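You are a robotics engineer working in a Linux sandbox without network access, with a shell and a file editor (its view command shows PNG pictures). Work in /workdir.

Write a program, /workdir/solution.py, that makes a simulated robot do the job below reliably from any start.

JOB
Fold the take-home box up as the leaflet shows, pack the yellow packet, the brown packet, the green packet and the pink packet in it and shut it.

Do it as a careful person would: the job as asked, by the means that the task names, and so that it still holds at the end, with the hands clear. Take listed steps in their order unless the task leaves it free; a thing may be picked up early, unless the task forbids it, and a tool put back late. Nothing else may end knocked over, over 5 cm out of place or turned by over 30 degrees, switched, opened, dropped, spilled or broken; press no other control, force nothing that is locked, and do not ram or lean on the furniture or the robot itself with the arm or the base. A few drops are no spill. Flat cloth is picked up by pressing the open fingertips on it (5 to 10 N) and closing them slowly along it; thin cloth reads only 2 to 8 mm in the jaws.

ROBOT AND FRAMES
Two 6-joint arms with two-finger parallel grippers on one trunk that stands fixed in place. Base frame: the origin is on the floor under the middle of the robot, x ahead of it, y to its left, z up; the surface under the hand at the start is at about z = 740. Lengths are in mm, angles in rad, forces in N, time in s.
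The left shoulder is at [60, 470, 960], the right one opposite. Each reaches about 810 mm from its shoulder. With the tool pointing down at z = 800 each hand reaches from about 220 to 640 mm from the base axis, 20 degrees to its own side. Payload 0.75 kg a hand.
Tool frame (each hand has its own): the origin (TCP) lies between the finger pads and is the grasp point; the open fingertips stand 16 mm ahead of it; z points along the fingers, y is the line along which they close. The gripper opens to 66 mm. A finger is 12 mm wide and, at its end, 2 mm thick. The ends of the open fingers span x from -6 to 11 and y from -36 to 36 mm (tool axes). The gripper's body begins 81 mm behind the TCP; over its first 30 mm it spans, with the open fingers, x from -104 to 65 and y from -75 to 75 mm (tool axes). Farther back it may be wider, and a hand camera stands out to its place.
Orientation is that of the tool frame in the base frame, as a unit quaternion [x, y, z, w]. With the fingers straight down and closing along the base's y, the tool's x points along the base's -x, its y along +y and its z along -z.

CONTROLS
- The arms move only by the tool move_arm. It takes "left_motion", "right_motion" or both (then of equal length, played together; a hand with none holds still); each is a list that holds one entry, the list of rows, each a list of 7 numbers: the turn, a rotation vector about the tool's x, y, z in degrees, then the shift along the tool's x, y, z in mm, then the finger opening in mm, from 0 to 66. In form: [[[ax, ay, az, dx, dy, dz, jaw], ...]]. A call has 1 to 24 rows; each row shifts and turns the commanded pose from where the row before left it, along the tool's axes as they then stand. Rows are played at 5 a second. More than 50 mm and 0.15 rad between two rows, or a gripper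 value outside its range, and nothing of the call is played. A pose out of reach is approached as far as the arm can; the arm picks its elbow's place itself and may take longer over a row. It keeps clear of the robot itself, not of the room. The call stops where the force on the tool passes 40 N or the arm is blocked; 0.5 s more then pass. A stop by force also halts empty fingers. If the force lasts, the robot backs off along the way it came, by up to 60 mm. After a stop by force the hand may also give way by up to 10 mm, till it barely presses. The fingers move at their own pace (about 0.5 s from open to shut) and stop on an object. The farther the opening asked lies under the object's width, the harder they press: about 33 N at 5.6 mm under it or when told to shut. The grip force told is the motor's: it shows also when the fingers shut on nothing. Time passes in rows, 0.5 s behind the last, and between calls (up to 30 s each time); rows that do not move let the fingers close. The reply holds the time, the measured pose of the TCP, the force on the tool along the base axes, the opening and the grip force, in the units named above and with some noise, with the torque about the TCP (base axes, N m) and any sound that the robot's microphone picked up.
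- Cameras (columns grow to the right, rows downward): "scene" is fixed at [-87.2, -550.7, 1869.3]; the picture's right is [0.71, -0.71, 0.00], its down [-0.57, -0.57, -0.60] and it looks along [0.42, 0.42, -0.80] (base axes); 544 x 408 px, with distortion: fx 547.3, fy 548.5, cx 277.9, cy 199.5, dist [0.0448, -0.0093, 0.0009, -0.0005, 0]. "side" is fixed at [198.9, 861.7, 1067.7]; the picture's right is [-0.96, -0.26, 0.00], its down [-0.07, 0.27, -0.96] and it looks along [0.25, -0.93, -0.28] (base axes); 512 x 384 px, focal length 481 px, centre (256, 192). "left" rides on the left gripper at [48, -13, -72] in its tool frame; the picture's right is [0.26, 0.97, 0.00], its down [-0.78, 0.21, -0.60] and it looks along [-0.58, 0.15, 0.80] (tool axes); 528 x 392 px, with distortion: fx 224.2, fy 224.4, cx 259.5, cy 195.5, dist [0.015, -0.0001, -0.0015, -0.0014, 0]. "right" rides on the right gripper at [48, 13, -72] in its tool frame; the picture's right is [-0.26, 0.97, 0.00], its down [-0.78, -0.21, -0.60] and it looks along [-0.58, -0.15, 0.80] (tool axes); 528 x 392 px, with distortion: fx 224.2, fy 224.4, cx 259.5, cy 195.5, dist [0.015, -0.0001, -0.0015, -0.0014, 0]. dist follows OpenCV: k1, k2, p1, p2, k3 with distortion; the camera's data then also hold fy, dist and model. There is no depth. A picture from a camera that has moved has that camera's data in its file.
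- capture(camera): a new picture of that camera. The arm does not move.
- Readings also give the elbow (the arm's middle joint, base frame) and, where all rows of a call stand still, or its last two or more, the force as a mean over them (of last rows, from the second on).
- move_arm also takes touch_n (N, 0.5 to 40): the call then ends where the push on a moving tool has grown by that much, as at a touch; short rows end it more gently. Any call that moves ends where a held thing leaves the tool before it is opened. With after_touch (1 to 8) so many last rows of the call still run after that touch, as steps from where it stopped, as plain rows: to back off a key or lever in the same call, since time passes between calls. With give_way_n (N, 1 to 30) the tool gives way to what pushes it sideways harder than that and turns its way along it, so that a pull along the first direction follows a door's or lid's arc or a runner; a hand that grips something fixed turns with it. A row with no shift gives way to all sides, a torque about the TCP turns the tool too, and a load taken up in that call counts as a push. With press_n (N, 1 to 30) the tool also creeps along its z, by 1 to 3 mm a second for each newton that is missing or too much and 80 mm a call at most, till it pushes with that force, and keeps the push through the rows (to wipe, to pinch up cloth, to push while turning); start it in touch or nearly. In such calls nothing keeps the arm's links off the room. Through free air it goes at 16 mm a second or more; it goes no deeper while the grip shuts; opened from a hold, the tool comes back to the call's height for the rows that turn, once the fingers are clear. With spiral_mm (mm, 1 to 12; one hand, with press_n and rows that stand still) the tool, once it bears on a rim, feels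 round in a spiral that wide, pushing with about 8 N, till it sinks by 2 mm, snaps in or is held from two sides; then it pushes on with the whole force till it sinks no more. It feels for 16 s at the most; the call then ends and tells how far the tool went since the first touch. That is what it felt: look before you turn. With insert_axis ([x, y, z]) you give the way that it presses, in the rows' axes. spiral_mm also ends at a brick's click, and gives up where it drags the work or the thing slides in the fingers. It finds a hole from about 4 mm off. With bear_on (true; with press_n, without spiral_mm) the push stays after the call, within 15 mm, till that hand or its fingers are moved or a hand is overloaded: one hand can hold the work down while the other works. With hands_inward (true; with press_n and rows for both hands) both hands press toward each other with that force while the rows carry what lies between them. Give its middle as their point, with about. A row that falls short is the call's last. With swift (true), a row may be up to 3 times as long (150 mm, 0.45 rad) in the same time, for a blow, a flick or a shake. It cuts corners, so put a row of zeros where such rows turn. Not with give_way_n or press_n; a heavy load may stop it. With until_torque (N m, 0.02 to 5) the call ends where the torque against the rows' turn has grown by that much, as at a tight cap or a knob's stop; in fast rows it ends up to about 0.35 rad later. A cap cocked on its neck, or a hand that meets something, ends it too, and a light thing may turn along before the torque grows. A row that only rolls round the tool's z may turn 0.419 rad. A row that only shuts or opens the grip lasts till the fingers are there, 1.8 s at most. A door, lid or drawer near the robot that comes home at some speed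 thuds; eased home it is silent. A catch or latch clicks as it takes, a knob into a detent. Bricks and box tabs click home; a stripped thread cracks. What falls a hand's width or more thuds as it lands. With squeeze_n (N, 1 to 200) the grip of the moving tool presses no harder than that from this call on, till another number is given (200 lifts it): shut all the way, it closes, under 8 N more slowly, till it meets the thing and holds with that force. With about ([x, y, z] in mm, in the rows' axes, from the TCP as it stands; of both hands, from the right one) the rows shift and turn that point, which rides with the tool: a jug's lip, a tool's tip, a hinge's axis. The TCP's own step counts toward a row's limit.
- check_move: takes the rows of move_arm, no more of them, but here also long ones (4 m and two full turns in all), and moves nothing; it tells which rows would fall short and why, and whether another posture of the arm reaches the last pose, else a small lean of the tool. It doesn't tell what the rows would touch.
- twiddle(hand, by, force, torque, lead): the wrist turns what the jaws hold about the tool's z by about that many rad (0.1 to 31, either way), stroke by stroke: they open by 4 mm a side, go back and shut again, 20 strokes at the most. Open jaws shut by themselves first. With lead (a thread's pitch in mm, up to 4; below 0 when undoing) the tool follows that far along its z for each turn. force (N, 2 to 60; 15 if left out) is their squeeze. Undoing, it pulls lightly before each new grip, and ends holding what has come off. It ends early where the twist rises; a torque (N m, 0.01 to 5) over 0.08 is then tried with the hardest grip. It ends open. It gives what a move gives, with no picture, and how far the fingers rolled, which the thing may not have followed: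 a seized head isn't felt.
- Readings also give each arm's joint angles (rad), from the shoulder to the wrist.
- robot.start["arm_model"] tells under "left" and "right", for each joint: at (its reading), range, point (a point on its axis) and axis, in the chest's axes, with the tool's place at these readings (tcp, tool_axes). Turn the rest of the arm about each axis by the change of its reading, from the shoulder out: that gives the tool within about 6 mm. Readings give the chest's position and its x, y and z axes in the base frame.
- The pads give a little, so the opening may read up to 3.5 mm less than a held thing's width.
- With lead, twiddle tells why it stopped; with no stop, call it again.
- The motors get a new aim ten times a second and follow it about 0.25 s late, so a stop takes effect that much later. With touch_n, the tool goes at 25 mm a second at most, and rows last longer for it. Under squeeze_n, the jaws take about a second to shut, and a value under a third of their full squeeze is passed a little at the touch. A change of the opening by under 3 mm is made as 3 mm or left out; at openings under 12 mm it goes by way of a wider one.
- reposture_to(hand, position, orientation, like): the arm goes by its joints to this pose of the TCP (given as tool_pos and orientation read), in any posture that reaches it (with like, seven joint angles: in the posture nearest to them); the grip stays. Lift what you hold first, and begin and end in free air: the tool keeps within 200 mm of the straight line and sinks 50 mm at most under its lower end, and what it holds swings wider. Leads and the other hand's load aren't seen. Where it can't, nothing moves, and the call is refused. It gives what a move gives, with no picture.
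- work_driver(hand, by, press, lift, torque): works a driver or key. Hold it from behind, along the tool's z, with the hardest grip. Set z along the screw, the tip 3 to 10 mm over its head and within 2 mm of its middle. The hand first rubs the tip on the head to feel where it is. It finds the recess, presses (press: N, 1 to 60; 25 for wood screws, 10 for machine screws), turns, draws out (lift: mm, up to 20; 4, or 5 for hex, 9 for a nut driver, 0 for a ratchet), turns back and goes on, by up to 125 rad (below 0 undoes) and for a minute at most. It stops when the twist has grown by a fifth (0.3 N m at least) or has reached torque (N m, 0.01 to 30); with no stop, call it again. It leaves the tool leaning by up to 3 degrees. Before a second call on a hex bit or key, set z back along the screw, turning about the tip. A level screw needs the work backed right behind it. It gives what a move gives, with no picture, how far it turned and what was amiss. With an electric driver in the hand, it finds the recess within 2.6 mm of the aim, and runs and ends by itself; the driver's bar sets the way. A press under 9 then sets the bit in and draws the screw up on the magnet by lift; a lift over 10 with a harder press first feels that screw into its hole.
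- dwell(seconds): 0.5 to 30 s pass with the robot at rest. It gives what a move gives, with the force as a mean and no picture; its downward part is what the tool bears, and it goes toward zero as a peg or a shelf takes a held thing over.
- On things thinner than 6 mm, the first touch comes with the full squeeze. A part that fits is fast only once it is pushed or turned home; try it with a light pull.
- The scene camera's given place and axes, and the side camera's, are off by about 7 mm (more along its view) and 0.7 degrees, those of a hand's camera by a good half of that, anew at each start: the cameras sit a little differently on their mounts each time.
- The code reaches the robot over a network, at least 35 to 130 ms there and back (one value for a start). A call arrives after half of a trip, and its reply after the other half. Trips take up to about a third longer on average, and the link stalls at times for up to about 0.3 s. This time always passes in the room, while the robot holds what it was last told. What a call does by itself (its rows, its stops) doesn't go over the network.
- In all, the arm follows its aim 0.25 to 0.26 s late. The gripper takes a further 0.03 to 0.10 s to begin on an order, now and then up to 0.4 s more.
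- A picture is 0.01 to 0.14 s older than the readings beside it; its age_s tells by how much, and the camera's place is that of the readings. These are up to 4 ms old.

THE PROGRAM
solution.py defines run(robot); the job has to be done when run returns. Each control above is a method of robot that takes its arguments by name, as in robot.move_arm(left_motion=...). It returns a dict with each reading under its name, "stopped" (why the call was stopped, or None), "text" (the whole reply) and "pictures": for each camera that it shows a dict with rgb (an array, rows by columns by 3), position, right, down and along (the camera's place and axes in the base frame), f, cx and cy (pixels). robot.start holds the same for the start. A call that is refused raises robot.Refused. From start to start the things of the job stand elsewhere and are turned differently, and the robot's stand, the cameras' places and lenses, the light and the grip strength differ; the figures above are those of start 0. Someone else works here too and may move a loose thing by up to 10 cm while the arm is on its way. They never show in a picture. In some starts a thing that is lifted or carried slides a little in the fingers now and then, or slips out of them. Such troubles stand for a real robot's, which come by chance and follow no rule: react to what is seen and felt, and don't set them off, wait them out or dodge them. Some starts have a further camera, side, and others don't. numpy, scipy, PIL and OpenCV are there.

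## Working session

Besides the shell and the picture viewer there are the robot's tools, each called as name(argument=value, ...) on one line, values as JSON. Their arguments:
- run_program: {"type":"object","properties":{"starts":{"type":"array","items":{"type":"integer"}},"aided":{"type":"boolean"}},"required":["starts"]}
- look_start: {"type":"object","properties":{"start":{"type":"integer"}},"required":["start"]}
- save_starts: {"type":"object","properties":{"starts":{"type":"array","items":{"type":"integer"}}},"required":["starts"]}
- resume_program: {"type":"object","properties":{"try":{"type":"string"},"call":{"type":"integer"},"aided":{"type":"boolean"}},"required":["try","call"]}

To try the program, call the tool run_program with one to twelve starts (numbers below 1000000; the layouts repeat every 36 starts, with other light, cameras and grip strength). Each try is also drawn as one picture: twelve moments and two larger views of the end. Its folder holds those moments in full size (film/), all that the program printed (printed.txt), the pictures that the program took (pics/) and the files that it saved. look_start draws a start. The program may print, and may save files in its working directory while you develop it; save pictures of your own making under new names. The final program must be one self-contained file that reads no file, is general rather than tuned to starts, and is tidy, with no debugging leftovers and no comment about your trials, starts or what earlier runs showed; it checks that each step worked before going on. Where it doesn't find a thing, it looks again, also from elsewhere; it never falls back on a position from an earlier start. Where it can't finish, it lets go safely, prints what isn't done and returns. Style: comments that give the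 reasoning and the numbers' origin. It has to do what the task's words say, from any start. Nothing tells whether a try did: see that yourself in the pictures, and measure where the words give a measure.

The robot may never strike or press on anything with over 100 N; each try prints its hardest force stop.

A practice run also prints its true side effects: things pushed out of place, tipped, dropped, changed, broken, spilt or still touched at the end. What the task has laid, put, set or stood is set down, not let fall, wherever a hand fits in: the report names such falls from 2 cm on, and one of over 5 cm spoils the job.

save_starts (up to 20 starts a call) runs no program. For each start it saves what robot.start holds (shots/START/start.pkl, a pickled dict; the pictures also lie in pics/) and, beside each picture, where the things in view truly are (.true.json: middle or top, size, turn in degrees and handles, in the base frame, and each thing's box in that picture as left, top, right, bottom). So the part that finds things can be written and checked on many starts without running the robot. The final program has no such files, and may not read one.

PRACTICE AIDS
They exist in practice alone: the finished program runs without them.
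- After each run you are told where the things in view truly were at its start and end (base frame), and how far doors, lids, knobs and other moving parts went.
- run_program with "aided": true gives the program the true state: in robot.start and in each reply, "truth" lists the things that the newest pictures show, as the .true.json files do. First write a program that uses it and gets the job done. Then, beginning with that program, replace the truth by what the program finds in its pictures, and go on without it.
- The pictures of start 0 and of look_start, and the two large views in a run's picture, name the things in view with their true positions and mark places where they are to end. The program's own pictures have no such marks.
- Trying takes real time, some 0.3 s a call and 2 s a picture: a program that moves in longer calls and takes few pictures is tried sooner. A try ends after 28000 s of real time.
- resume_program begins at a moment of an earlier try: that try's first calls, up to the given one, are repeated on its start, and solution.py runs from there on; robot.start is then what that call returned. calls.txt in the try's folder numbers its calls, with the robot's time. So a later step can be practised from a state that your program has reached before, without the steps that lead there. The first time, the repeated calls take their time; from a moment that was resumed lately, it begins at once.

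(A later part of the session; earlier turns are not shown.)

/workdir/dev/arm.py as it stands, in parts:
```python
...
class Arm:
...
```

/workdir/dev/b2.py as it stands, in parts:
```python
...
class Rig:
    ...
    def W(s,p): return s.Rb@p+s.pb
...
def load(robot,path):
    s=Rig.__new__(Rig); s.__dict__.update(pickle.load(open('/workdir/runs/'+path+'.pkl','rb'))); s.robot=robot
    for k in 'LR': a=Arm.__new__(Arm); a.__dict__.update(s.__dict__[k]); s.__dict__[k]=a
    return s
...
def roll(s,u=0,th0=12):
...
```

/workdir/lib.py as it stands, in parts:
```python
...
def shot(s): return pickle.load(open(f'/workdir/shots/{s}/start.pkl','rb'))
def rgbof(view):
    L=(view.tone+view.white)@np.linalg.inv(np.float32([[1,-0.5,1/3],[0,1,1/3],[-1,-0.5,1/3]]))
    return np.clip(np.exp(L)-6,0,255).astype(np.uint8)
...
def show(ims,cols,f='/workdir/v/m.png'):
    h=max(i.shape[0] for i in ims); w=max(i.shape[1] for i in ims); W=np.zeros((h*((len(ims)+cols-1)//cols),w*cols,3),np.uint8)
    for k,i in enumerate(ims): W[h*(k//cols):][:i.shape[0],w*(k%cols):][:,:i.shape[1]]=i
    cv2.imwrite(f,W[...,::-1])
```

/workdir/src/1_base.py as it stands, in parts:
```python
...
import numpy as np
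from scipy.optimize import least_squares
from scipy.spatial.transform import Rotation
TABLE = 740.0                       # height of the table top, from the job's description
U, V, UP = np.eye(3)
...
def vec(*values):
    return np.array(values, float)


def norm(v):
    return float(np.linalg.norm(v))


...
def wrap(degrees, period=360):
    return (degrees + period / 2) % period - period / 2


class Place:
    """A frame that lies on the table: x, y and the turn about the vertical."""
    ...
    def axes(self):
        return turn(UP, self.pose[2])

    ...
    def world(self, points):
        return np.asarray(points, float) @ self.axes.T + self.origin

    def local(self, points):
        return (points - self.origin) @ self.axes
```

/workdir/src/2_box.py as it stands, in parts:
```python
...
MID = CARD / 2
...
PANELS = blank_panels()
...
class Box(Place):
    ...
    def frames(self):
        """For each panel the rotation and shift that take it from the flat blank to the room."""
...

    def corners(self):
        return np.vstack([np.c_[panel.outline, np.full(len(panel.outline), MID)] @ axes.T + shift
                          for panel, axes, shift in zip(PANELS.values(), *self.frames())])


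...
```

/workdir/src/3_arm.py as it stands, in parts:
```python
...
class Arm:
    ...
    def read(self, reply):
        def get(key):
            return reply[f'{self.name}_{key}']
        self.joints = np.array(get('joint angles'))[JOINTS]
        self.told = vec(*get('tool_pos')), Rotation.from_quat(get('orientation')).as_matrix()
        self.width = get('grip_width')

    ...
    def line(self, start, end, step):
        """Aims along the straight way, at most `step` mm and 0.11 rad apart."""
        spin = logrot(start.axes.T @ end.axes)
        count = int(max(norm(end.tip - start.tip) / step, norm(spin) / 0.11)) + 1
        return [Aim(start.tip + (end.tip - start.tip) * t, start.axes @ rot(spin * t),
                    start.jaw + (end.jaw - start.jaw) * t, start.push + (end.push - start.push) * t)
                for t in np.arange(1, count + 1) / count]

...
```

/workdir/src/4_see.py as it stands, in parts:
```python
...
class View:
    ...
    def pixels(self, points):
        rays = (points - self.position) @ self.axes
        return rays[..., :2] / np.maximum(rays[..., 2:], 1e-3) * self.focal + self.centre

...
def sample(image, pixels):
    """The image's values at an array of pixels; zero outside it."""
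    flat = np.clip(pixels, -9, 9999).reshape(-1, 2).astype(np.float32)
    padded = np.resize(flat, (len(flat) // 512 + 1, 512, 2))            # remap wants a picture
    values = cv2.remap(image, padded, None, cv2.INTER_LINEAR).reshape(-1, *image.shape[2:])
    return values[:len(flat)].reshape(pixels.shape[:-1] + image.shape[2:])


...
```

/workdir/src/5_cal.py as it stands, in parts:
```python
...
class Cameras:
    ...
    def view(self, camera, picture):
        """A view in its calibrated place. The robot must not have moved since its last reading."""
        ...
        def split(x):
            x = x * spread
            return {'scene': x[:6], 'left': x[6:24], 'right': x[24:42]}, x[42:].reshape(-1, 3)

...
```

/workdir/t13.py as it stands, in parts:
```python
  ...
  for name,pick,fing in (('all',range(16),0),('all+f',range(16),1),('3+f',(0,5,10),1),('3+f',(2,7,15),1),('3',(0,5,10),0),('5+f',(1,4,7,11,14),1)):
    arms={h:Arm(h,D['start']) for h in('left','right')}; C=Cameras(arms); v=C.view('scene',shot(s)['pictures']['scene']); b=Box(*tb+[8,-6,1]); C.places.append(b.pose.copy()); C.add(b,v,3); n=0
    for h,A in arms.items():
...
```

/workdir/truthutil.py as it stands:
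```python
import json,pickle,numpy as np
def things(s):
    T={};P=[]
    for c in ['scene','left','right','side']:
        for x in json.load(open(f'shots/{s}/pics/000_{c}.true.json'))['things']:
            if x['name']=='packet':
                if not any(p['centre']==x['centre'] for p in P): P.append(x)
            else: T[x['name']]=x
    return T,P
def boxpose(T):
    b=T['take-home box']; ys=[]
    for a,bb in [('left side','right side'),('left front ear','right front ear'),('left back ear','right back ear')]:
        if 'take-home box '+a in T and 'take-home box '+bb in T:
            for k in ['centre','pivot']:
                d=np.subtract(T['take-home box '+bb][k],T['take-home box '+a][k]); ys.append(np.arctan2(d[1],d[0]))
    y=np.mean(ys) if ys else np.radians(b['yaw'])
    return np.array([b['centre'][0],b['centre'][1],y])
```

```bash
cd /workdir; cat > t14.py <<'E'
from lib import *
ims=np.full((2,700,700,3),255,np.uint8); ALL={}
for s in range(36):
    st=shot(s); T,P=things(s); tb=boxpose(T); tb[2]=np.degrees(tb[2]); b=Box(*tb); ALL[s]=[]
    for h in('scene','right','left'):
        C=Cameras({k:Arm(k,st) for k in('left','right')}); C.places.append(tb); v=C.view(h,st['pictures'][h])
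        if not C.add(b,v,3 if h=='scene' else 9): continue
        ALL[s].append(v); rgb=rgbof(v)
        pts=np.vstack([Place(*p['centre'][:2],p['yaw']).world([(a,c,20) for a in range(-60,61,6) for c in(-8,0,8)]) for p in P]+[[(x,y,740) for x in range(320,540,30) for y in range(-230,500,30)]])
        m=v.pixels(pts); m=m[sample(v.clear,m)>.99]
        for t,c in zip(sample(v.tone,m),sample(rgb,m)):
            cv2.circle(ims[0],(int(250+t[0]*200),int(350-t[1]*300)),1,c.tolist(),-1); cv2.circle(ims[1],(int(250+t[0]*200),int(150-t[2]*250)),1,c.tolist(),-1)
for k,im in enumerate(ims):
    for w in np.arange(-1,2.3,.5): cv2.line(im,(int(250+w*200),0),(int(250+w*200),700),(0,0,255),1); cv2.putText(im,str(w),(int(250+w*200),690),0,.4,(0,0,255))
    for g in np.arange(-2,1.1,.25): y=int(350-g*300) if k==0 else int(150-g*250); cv2.line(im,(0,y),(700,y),(180,180,255),1); cv2.putText(im,str(g),(0,y),0,.4,(0,0,255))
show(list(ims),2); pickle.dump(ALL,open('v/views.pkl','wb'))
E
python3 t14.py
```

```text
(no output)
```

View /workdir/v/m.png

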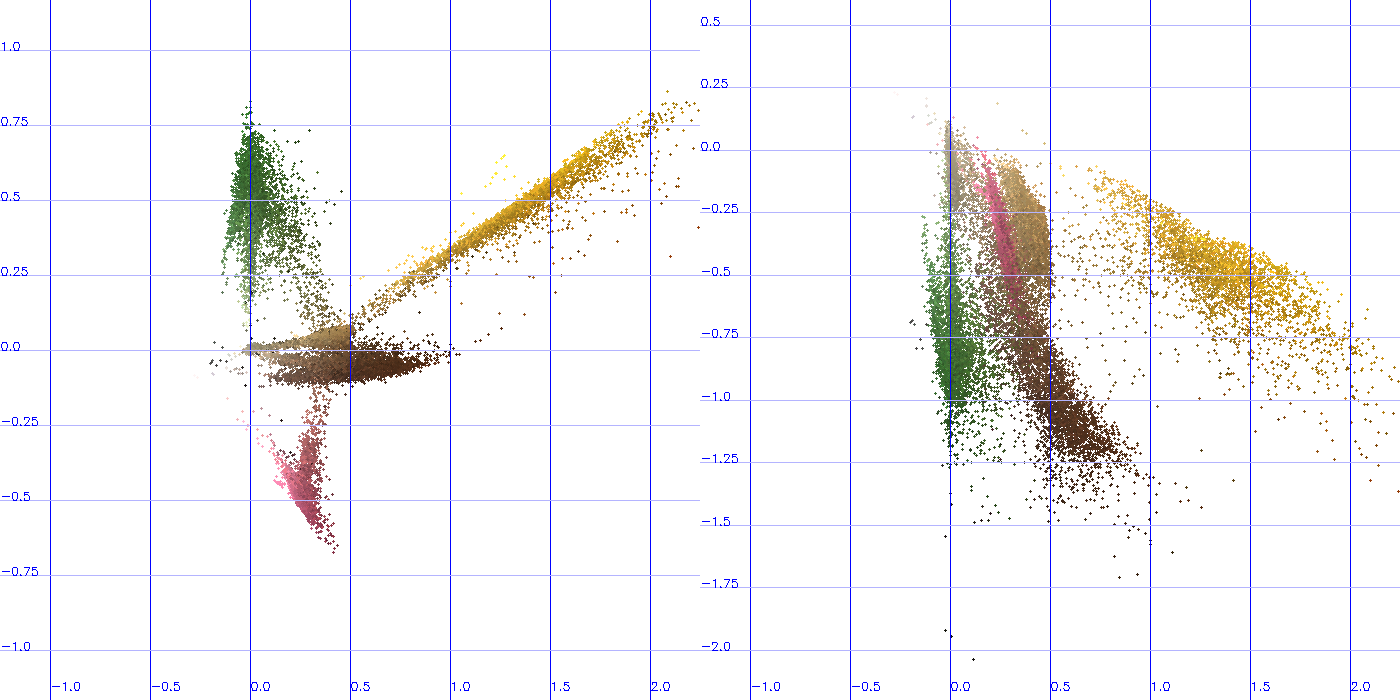

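```bash
cd /workdir; cat > src/6_things.py <<'E'


# -------------------------------------------------------------- packets, table and the leaflet

COLOURS = ['yellow', 'brown', 'green', 'pink']      # in the order that the job names them
# A packet is 136 x 30 x 24 mm: a rounded body whose ends are crimped flat.
PACKET = np.array([(a * x, b * y, c * z) for x, y, z in ((50, 15, 6), (50, 9, 12), (68, 15, 1))
                   for a in (-1, 1) for b in (-1, 1) for c in (-1, 1)], float)
PACKET_MIDDLE = 12.0
LEAFLET_HALF, LEAFLET_SLANT = 210.0, vec(np.sin(0.63), 0, np.cos(0.63))     # A3, leaning back


def kinds(view):
    """What each pixel shows, by its tone. Wood and card lie on the line green = 0.14 warm."""
    warm, green, light = view.tone.transpose(2, 0, 1)
    red = 0.14 * warm - green
    plain = abs(red) < 0.06
    return {'yellow': (warm > 0.75) & (red < -0.04),
            'brown': (red > 0.06) & (red < 0.23) & (light < -0.4) & (warm > 0.12),
            'green': (red < -0.15) & (warm < 0.6),
            'pink': red > 0.25,
            'wood': plain & (warm > 0.18) & (warm < 0.65) & (light > -0.8),
            'paper': plain & (warm < 0.13) & (light > -0.7)}


def packet_votes(view, colour):
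    """1 where the packet shows, -1 where it surely isn't, 0 where something may be hiding it."""
    kind = kinds(view)
    others = np.any([kind[c] for c in COLOURS if c != colour], axis=0)
    glare = view.tone[..., LIGHT] > 0.15
    return np.where(kind[colour], 1, np.where(others | glare, -0.3, -1) * view.clear).astype(np.float32)


class Outline:
    """Sums votes over the outline of a convex thing in a view, to a fraction of a pixel."""

    def __init__(self, view, votes):
        self.view, self.sums = view, np.cumsum(votes, axis=1)

    def __call__(self, points):
        """The sum of the votes and the outline's area."""
        if ((points - self.view.position) @ self.view.axes[:, 2]).min() < 5:
            return 0.0, 1.0
        a = cv2.convexHull(self.view.pixels(points).astype(np.float32))[:, 0]
        b = np.roll(a, -1, axis=0)
        low, high = a[:, 1].min(), a[:, 1].max()
        rows = (low + (np.arange(64) + 0.5) / 64 * (high - low))[:, None]
        crosses = (a[:, 1] < rows) != (b[:, 1] < rows)
        columns = a[:, 0] + (rows - a[:, 1]) * (b - a)[:, 0] / np.where(crosses, (b - a)[:, 1], 1)
        ends = np.array([np.where(crosses, columns, 1e9).min(1), np.where(crosses, columns, -1e9).max(1)])
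        at = np.dstack([np.clip(ends - 0.5, 0, self.sums.shape[1] - 1), [rows[:, 0]] * 2])
        left, right = sample(self.sums, at)
        return (right - left).mean() * (high - low), (ends[1] - ends[0]).mean() * (high - low)


def fit_outline(shape, start, steps, outlines):
    """The parameters with which shape() covers most votes, and the share covered in each view."""
    areas = np.array([outline(shape(start))[1] for outline in outlines])

    def shares(x):
        points = shape(start + x * steps)
        return np.array([outline(points)[0] for outline in outlines]) / areas

    # A view counts by how finely it shows the thing. The slight pull keeps what is unseen in place.
    weights = np.sqrt(areas) / np.sqrt(areas).sum()
    simplex = np.vstack([np.zeros(len(start)), np.eye(len(start))])
    x = minimize(lambda x: 0.001 * x @ x - weights @ shares(x), simplex[0], method='Nelder-Mead',
                 options={'initial_simplex': simplex, 'xatol': 0.03, 'fatol': 1e-3}).x
    return start + x * steps, shares(x)


def packet_points(pose, floor=0.0):
    return Place(*pose).world(PACKET + UP * (PACKET_MIDDLE + floor))


def table_grid(xs, ys, height=0.0):
    return np.stack(np.meshgrid(xs, ys, [TABLE + height], indexing='ij'), axis=-1)[:, :, 0]


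def find_packet(colour, views, near=None, floor=0.0):
    """The packet's place on the table and how much of it the best view shows (0 to 1)."""
    votes = [packet_votes(view, colour) for view in views]
    # Seen from above at half its height, a packet is a bar of 136 x 30 mm: try that at all turns.
    x, y, reach = (470, -60, 420) if near is None else (*near[:2], 200)
    steps = np.arange(-reach, reach + 1, 5.0)
    grid = table_grid(x + steps, y + steps, PACKET_MIDDLE + floor)
    seen = np.array([sample(v, view.pixels(grid)) for view, v in zip(views, votes)])
    plan = (np.maximum(seen, 0).max(0) + 0.3 * np.minimum(seen, 0).min(0)).astype(np.float32)
    cells = table_grid(*[np.arange(-70, 71, 5.0)] * 2)
    best = -np.inf, None
    for yaw in range(0, 180, 10):
        bar = (abs(Place(0, 0, yaw).local(cells)[..., :2]) < [66, 14]).all(-1).astype(np.float32)
        scores = cv2.filter2D(plan, -1, bar / bar.sum(), borderType=cv2.BORDER_CONSTANT)
        if scores.max() > best[0]:
            best = scores.max(), vec(*grid.reshape(-1, 3)[scores.argmax(), :2], yaw)
    outlines = [Outline(view, v) for view, v in zip(views, votes)]
    pose, shares = fit_outline(lambda p: packet_points(p, floor), best[1], vec(5, 5, 5), outlines)
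    return pose, shares.max()


def find_table(views, box):
    """The x of the table's near edge and the y of its right end: as far as wood is seen."""
    xs, ys = np.arange(520, 150, -2.0), np.arange(450, -520, -4.0)
    grid = table_grid(xs, ys)
    wood, covered = np.zeros((2, len(xs), len(ys)), bool)
    for view in views:
        kind, pixels = kinds(view), view.pixels(grid)
        # A camera beyond an edge would take the table's side for more of its top.
        fair = ((grid[..., :2] < view.position[:2]) | (grid[..., :2] > [330, -220])).all(-1)
        wood |= fair & (sample(kind['wood'].astype(np.float32), pixels) > 0.5)
        covered |= sample(np.any([kind[c] for c in COLOURS], axis=0).astype(np.float32), pixels) > 0.2
    covered |= (abs(box.local(grid)[..., :2] - [0, 75]) < [140, 258]).all(-1)
    votes = np.where(wood, 1, np.where(covered, 0.05, -0.3))
    near = xs[np.cumsum(votes[:, ys > -220].sum(1)).argmax()] - 1
    return near, ys[np.cumsum(votes[xs > near + 15].sum(0)).argmax()]


def leaflet_points(pose, ups, count=2):
    return Place(*pose).world([LEAFLET_SLANT * up + V * v for up in ups
                               for v in np.linspace(-LEAFLET_HALF, LEAFLET_HALF, count)])


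def find_leaflet(views, box):
    """The middle of the leaflet's foot and its turn, from how its lower part hides the wood."""
    outlines = []
    for view in views:
        kind = kinds(view)
        votes = kind['paper'] - kind['wood'].astype(np.float32)
        for panel in np.split(view.pixels(box.corners()), np.cumsum([len(p.outline) for p in PANELS.values()]))[:-1]:
            cv2.fillConvexPoly(votes, np.int32(np.clip(panel, -9999, 9999)), -1)
        outlines.append(Outline(view, votes))

    def shape(pose):
        return leaflet_points(pose, (0, 90))

    def share(pose):
        return sum(np.divide(*outline(shape(pose))) for outline in outlines)

    start = max((vec(x, y, 0) for x in range(520, 800, 30) for y in range(-80, 361, 60)), key=share)
    return fit_outline(shape, start, vec(20, 40, 5), outlines)[0]
E
sed -i 's/from scipy.optimize import least_squares/from scipy.optimize import least_squares, minimize/' src/1_base.py
cat > t15.py <<'E'
from lib import *
ALL=pickle.load(open('v/views.pkl','rb')); ims=[]
for s in range(36):
    T,P=things(s); tb=boxpose(T); tb[2]=np.degrees(tb[2]); b=Box(*tb); W=ALL[s]; out=str(s); t=time.time(); Q=[]
    for c in COLOURS:
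        p,sh=find_packet(c,W); k=min(P,key=lambda k:norm(p[:2]-k['centre'][:2])); out+=f" {c[0]}{sh:.2f} {norm(p[:2]-k['centre'][:2]):.0f}/{wrap(p[2]-k['yaw'],180):.0f}"; Q.append(p)
    t1=time.time()-t; near,end=find_table(W,b); lf=find_leaflet(W,b); print(out,near,end,lf.round(),'%.1f %.1f'%(t1,time.time()-t))
    if s%3==int(sys.argv[1]):
        v=W[0]; im=rgbof(v).copy(); pl=lambda X,c:cv2.polylines(im,[np.int32(v.pixels(np.array(X,float)))],True,c,1)
        pl(leaflet_points(lf,(0,297))[[0,1,3,2]],(255,0,0)); pl([(near,500,740),(near,end,740),(700,end,740),(near,end,740)],(0,0,255))
        for p in Q: cv2.polylines(im,[cv2.convexHull(np.int32(v.pixels(packet_points(p))))],True,(0,255,255),1)
        cv2.putText(im,str(s),(3,14),0,.5,(255,0,0),2); ims.append(cv2.resize(im,None,fx=.75,fy=.75,interpolation=cv2.INTER_AREA))
show(ims,4)
E
python3 t15.py 0
```

```text
0 y0.32 2/-1 b0.74 1/0 g0.61 1/-1 p0.39 2/-0 219.0 -302.0 [647.  81.  17.] 0.3 0.4
1 y0.93 1/1 b0.60 0/0 g0.96 2/0 p0.92 5/1 301.0 -326.0 [790. 198.  -6.] 0.3 0.5
2 y0.92 1/-0 b0.71 1/1 g0.97 3/-1 p0.94 3/0 255.0 -282.0 [778. 108.  13.] 0.3 0.5
3 y0.89 2/0 b0.64 1/-1 g0.95 1/-0 p0.63 3/-0 225.0 -218.0 [662. 139.   5.] 0.3 0.4
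4 y0.53 2/2 b0.73 3/-0 g0.72 2/-0 p0.88 3/1 255.0 -278.0 [777. 102.  23.] 0.3 0.4
5 y0.94 4/-2 b0.71 2/-0 g0.93 1/-0 p0.67 4/-4 253.0 -378.0 [653. 145. -13.] 0.3 0.4
6 y0.72 5/1 b0.64 2/2 g0.88 6/-1 p0.91 3/0 331.0 -298.0 [703. 152.  -1.] 0.3 0.4
7 y0.86 0/-1 b0.73 1/1 g0.95 2/-0 p0.95 5/0 331.0 -278.0 [661. 280.   0.] 0.3 0.4
8 y0.95 1/0 b0.69 1/0 g0.98 1/-0 p0.96 0/1 239.0 -426.0 [668.  21.   2.] 0.3 0.3
9 y0.85 2/1 b0.67 1/0 g0.88 3/-0 p0.93 4/0 205.0 -322.0 [820. 202.  13.] 0.3 0.4
10 y0.88 3/-0 b0.65 3/2 g0.95 2/-0 p0.98 3/-0 331.0 -322.0 [699. 153.  -8.] 0.3 0.5
11 y0.89 3/-2 b0.59 1/-0 g0.90 3/0 p0.89 2/-1 205.0 -378.0 [681. 183.  -4.] 0.4 0.5
12 y0.91 2/-0 b0.67 2/-0 g0.90 1/0 p0.93 2/0 205.0 -326.0 [675.  54.  19.] 0.3 0.4
13 y0.89 3/1 b0.67 2/1 g0.93 3/0 p0.88 2/1 253.0 -330.0 [719. 199. -15.] 0.3 0.5
14 y1.01 5/0 b0.75 1/0 g0.92 2/-0 p0.88 2/-0 203.0 -326.0 [668. 161. -26.] 0.4 0.5
15 y0.71 9/-0 b0.69 2/1 g0.93 2/0 p1.00 2/-0 331.0 -274.0 [677. 157.  -4.] 0.4 0.5
16 y0.93 1/-1 b0.69 2/1 g0.92 2/-1 p0.96 1/0 241.0 -370.0 [719.  73.  12.] 0.4 0.6
17 y0.00 298/31 b0.64 2/-2 g0.91 1/-0 p0.91 2/-1 255.0 -222.0 [620. 217.   5.] 0.4 0.5
18 y0.73 2/-1 b0.78 1/1 g0.90 1/0 p0.96 1/-1 207.0 -374.0 [579. 219.  -3.] 0.5 0.6
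19 y0.85 3/-1 b0.62 6/1 g0.89 2/-0 p0.89 8/-3 205.0 -422.0 [704. -19.   7.] 0.3 0.4
20 y0.98 4/0 b0.42 4/-5 g0.92 3/-1 p0.90 5/-2 203.0 -426.0 [648. 150. -16.] 0.3 0.5
21 y0.87 4/-1 b0.69 3/-1 g0.95 2/-1 p0.95 3/-0 205.0 -326.0 [683. 189.  -4.] 0.4 0.5
22 y0.93 2/-1 b0.70 2/0 g0.89 6/-2 p0.88 4/-1 331.0 -370.0 [648. 166.   3.] 0.3 0.4
23 y0.81 3/-0 b0.72 3/-1 g0.96 3/1 p0.93 4/0 255.0 -274.0 [728. 219.   3.] 0.4 0.6
24 y0.96 2/1 b0.67 3/1 g0.93 3/1 p0.97 3/1 301.0 -326.0 [775. 183. -12.] 0.4 0.6
25 y0.97 2/0 b0.67 2/1 g0.94 2/0 p0.95 3/-1 259.0 -274.0 [668. 114.  -2.] 0.4 0.6
26 y0.89 1/-0 b0.65 1/-0 g0.90 2/0 p0.99 1/0 203.0 -326.0 [677. 104.  17.] 0.4 0.6
27 y0.89 4/-1 b0.60 4/0 g0.85 2/1 p0.91 0/-0 311.0 -278.0 [698. 207.   1.] 0.4 0.6
28 y0.87 2/0 b0.66 2/1 g0.80 2/0 p0.92 2/-0 253.0 -374.0 [768. 106.   6.] 0.4 0.6
29 y0.95 2/-1 b0.76 4/3 g0.97 3/0 p0.93 1/-0 253.0 -378.0 [692. 156.  -7.] 0.4 0.6
30 y0.92 1/0 b0.69 1/-1 g0.95 1/0 p0.94 1/1 253.0 -274.0 [709. 195.  23.] 0.4 0.6
31 y0.52 2/1 b0.22 6/2 g0.96 0/1 p0.74 2/1 295.0 -218.0 [719. 205.   8.] 0.3 0.5
32 y0.94 2/-0 b0.60 2/0 g0.87 3/-0 p0.88 3/3 231.0 -222.0 [724. 239.  14.] 0.4 0.6
33 y0.91 4/0 b0.69 3/0 g0.92 1/-1 p0.95 3/-1 207.0 -322.0 [732. 220.  -2.] 0.4 0.6
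34 y0.86 3/0 b0.63 1/0 g0.89 2/-0 p0.89 2/1 255.0 -374.0 [767.  56.  -7.] 0.4 0.6
35 y0.94 1/0 b0.62 2/-0 g0.88 1/0 p0.94 2/-0 331.0 -374.0 [768. 185.   4.] 0.4 0.6
```

View /workdir/v/m.png

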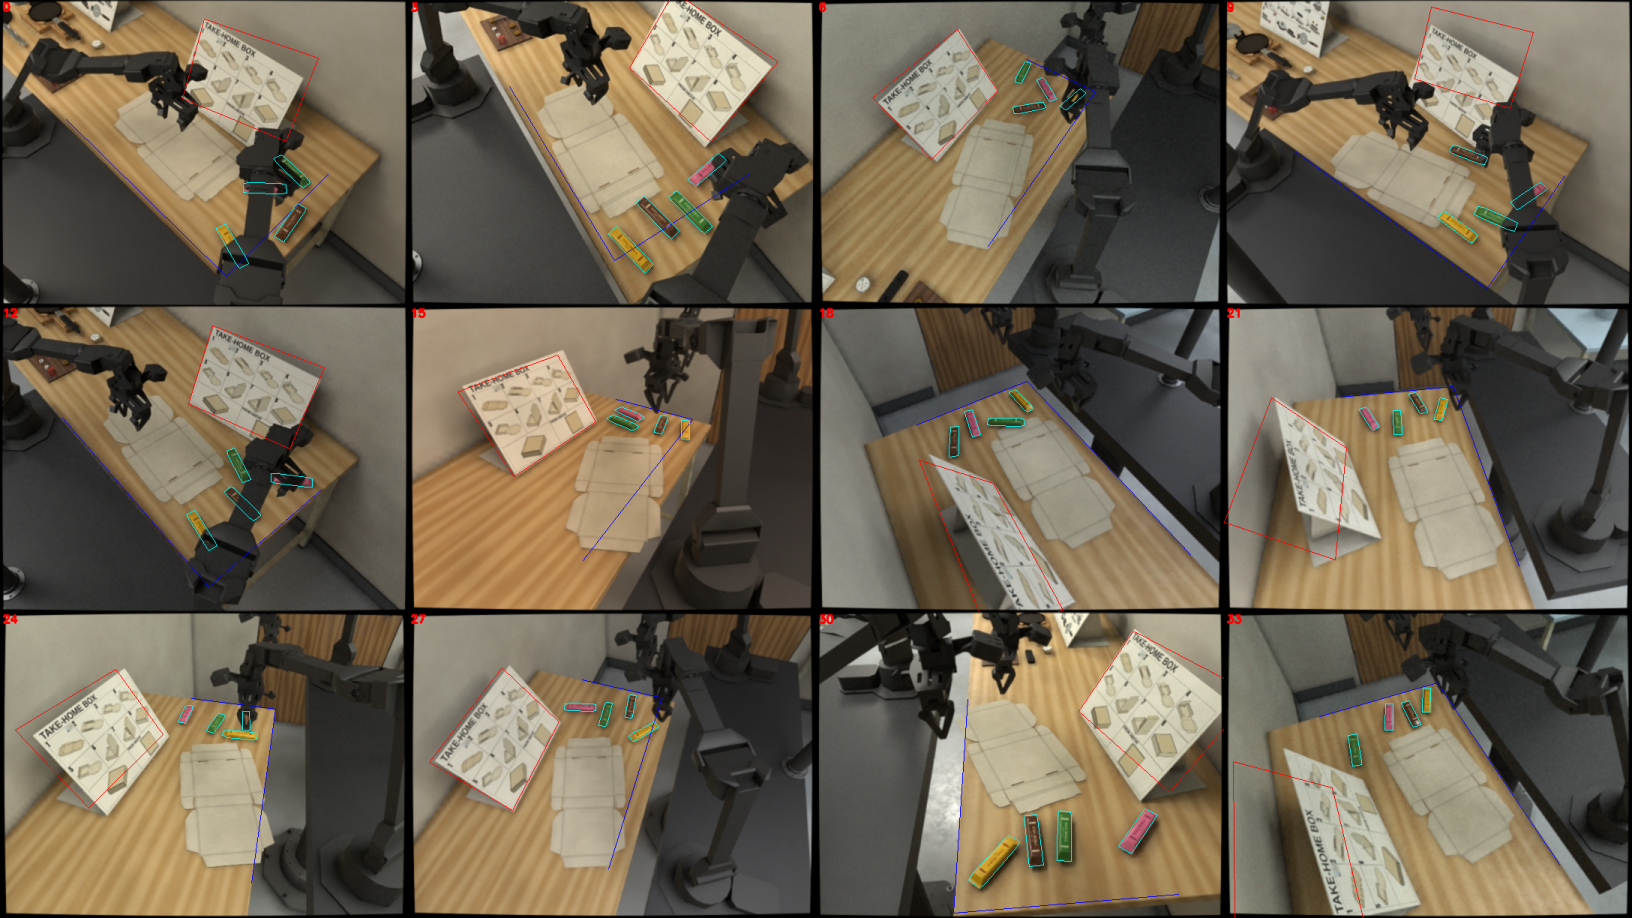

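```bash
cd /workdir; python3 - <<'E'
p='/workdir/src/6_things.py'; s=open(p).read()
a=s.index("def fit_outline"); b=s.index("def packet_points")
s=s[:a]+'''def climb(score, start, steps):
    """The nearby parameters with the best score. A slight pull keeps in place what isn't seen."""
    simplex = np.vstack([np.zeros(len(start)), np.eye(len(start))])
    return start + steps * minimize(lambda x: 0.001 * x @ x - score(start + x * steps), simplex[0],
                                    method='Nelder-Mead',
                                    options={'initial_simplex': simplex, 'xatol': 0.03, 'fatol': 1e-3}).x


def fit_outline(shape, start, steps, outlines):
    """The parameters with which shape() covers most votes, and the share covered in each view."""
    areas = np.array([outline(shape(start))[1] for outline in outlines])
    weights = np.sqrt(areas) / np.sqrt(areas).sum()     # a view counts by how finely it shows it

    def shares(x):
        return np.array([outline(shape(x))[0] for outline in outlines]) / areas

    best = climb(lambda x: weights @ shares(x), start, steps)
    return best, shares(best)


'''+s[b:]
a=s.index("    def shape(pose):\n        return leaflet_points")
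s=s[:a]+'''    def score(pose):
        sheet = leaflet_points(pose, (0, 70))
        before = Place(*pose).world([(x, y * LEAFLET_HALF, 0) for x in (-35, 0) for y in (-1, 1)])
        return sum(np.divide(*outline(sheet)) - np.divide(*outline(before)) for outline in outlines)

    start = max((vec(x, y, 0) for x in range(520, 800, 30) for y in range(-80, 361, 60)), key=score)
    return climb(score, start, vec(20, 40, 5))
'''
s=s.replace('''"""The middle of the leaflet's foot and its turn, from how its lower part hides the wood."""''','''"""The middle of the leaflet's foot and its turn: paper above that line, wood before it."""''')
s=s.replace('''        for panel in np.split(view.pixels(box.corners()), np.cumsum([len(p.outline) for p in PANELS.values()]))[:-1]:
            cv2.fillConvexPoly(votes, np.int32(np.clip(panel, -9999, 9999)), -1)''','''        for panel in box.outlines():
            cv2.fillConvexPoly(votes, np.int32(np.clip(view.pixels(panel), -9999, 9999)), -1)''')
open(p,'w').write(s)
p='/workdir/src/2_box.py'; s=open(p).read()
s=s.replace('''    def corners(self):
        return np.vstack([np.c_[panel.outline, np.full(len(panel.outline), MID)] @ axes.T + shift
                          for panel, axes, shift in zip(PANELS.values(), *self.frames())])''','''    def outlines(self):
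        return [np.c_[panel.outline, np.full(len(panel.outline), MID)] @ axes.T + shift
                for panel, axes, shift in zip(PANELS.values(), *self.frames())]''')
open(p,'w').write(s)
E
python3 t15.py 1 | awk '{print $1,$12,$13,$14,$15}' | tr '\n' ';'
```

```text
0 [589. 139. 1.] 0.4;1 [724. 195. -10.] 0.4;2 [610. 88. -6.] 0.3;3 [646. 142. 1.] 0.3;4 [656. 93. 0.] 0.3;5 [622. 130. -5.] 0.4;6 [691. 152. 2.] 0.3;7 [656. 277. 1.] 0.3;8 [614. 42. -1.] 0.3;9 [646. 181. -9.] 0.4;10 [695. 155. -8.] 0.3;11 [621. 188. -5.] 0.4;12 [641. 77. 11.] 0.4;13 [663. 206. -13.] 0.4;14 [610. 172. -10.] 0.3;15 [673. 154. -3.] 0.2;16 [617. 43. 1.] 0.3;17 [615. 218. 6.] 0.3;18 [560. 207. 2.] 0.3;19 [648. -5. 9.] 0.2;20 [582. 79. 7.] 0.2;21 [623. 156. 16.] 0.3;22 [640. 169. 1.] 0.3;23 [697. 206. 11.] 0.3;24 [726. 195. -7.] 0.3;25 [654. 107. 3.] 0.3;26 [646. 104. 8.] 0.3;27 [690. 209. 0.] 0.3;28 [666. 116. -11.] 0.3;29 [674. 153. -2.] 0.3;30 [663. 186. 10.] 0.3;31 [703. 214. 4.] 0.2;32 [646. 213. 14.] 0.3;33 [610. 225. 5.] 0.5;34 [688. 85. -16.] 0.5;35 [604. 141. -6.] 0.5;
```

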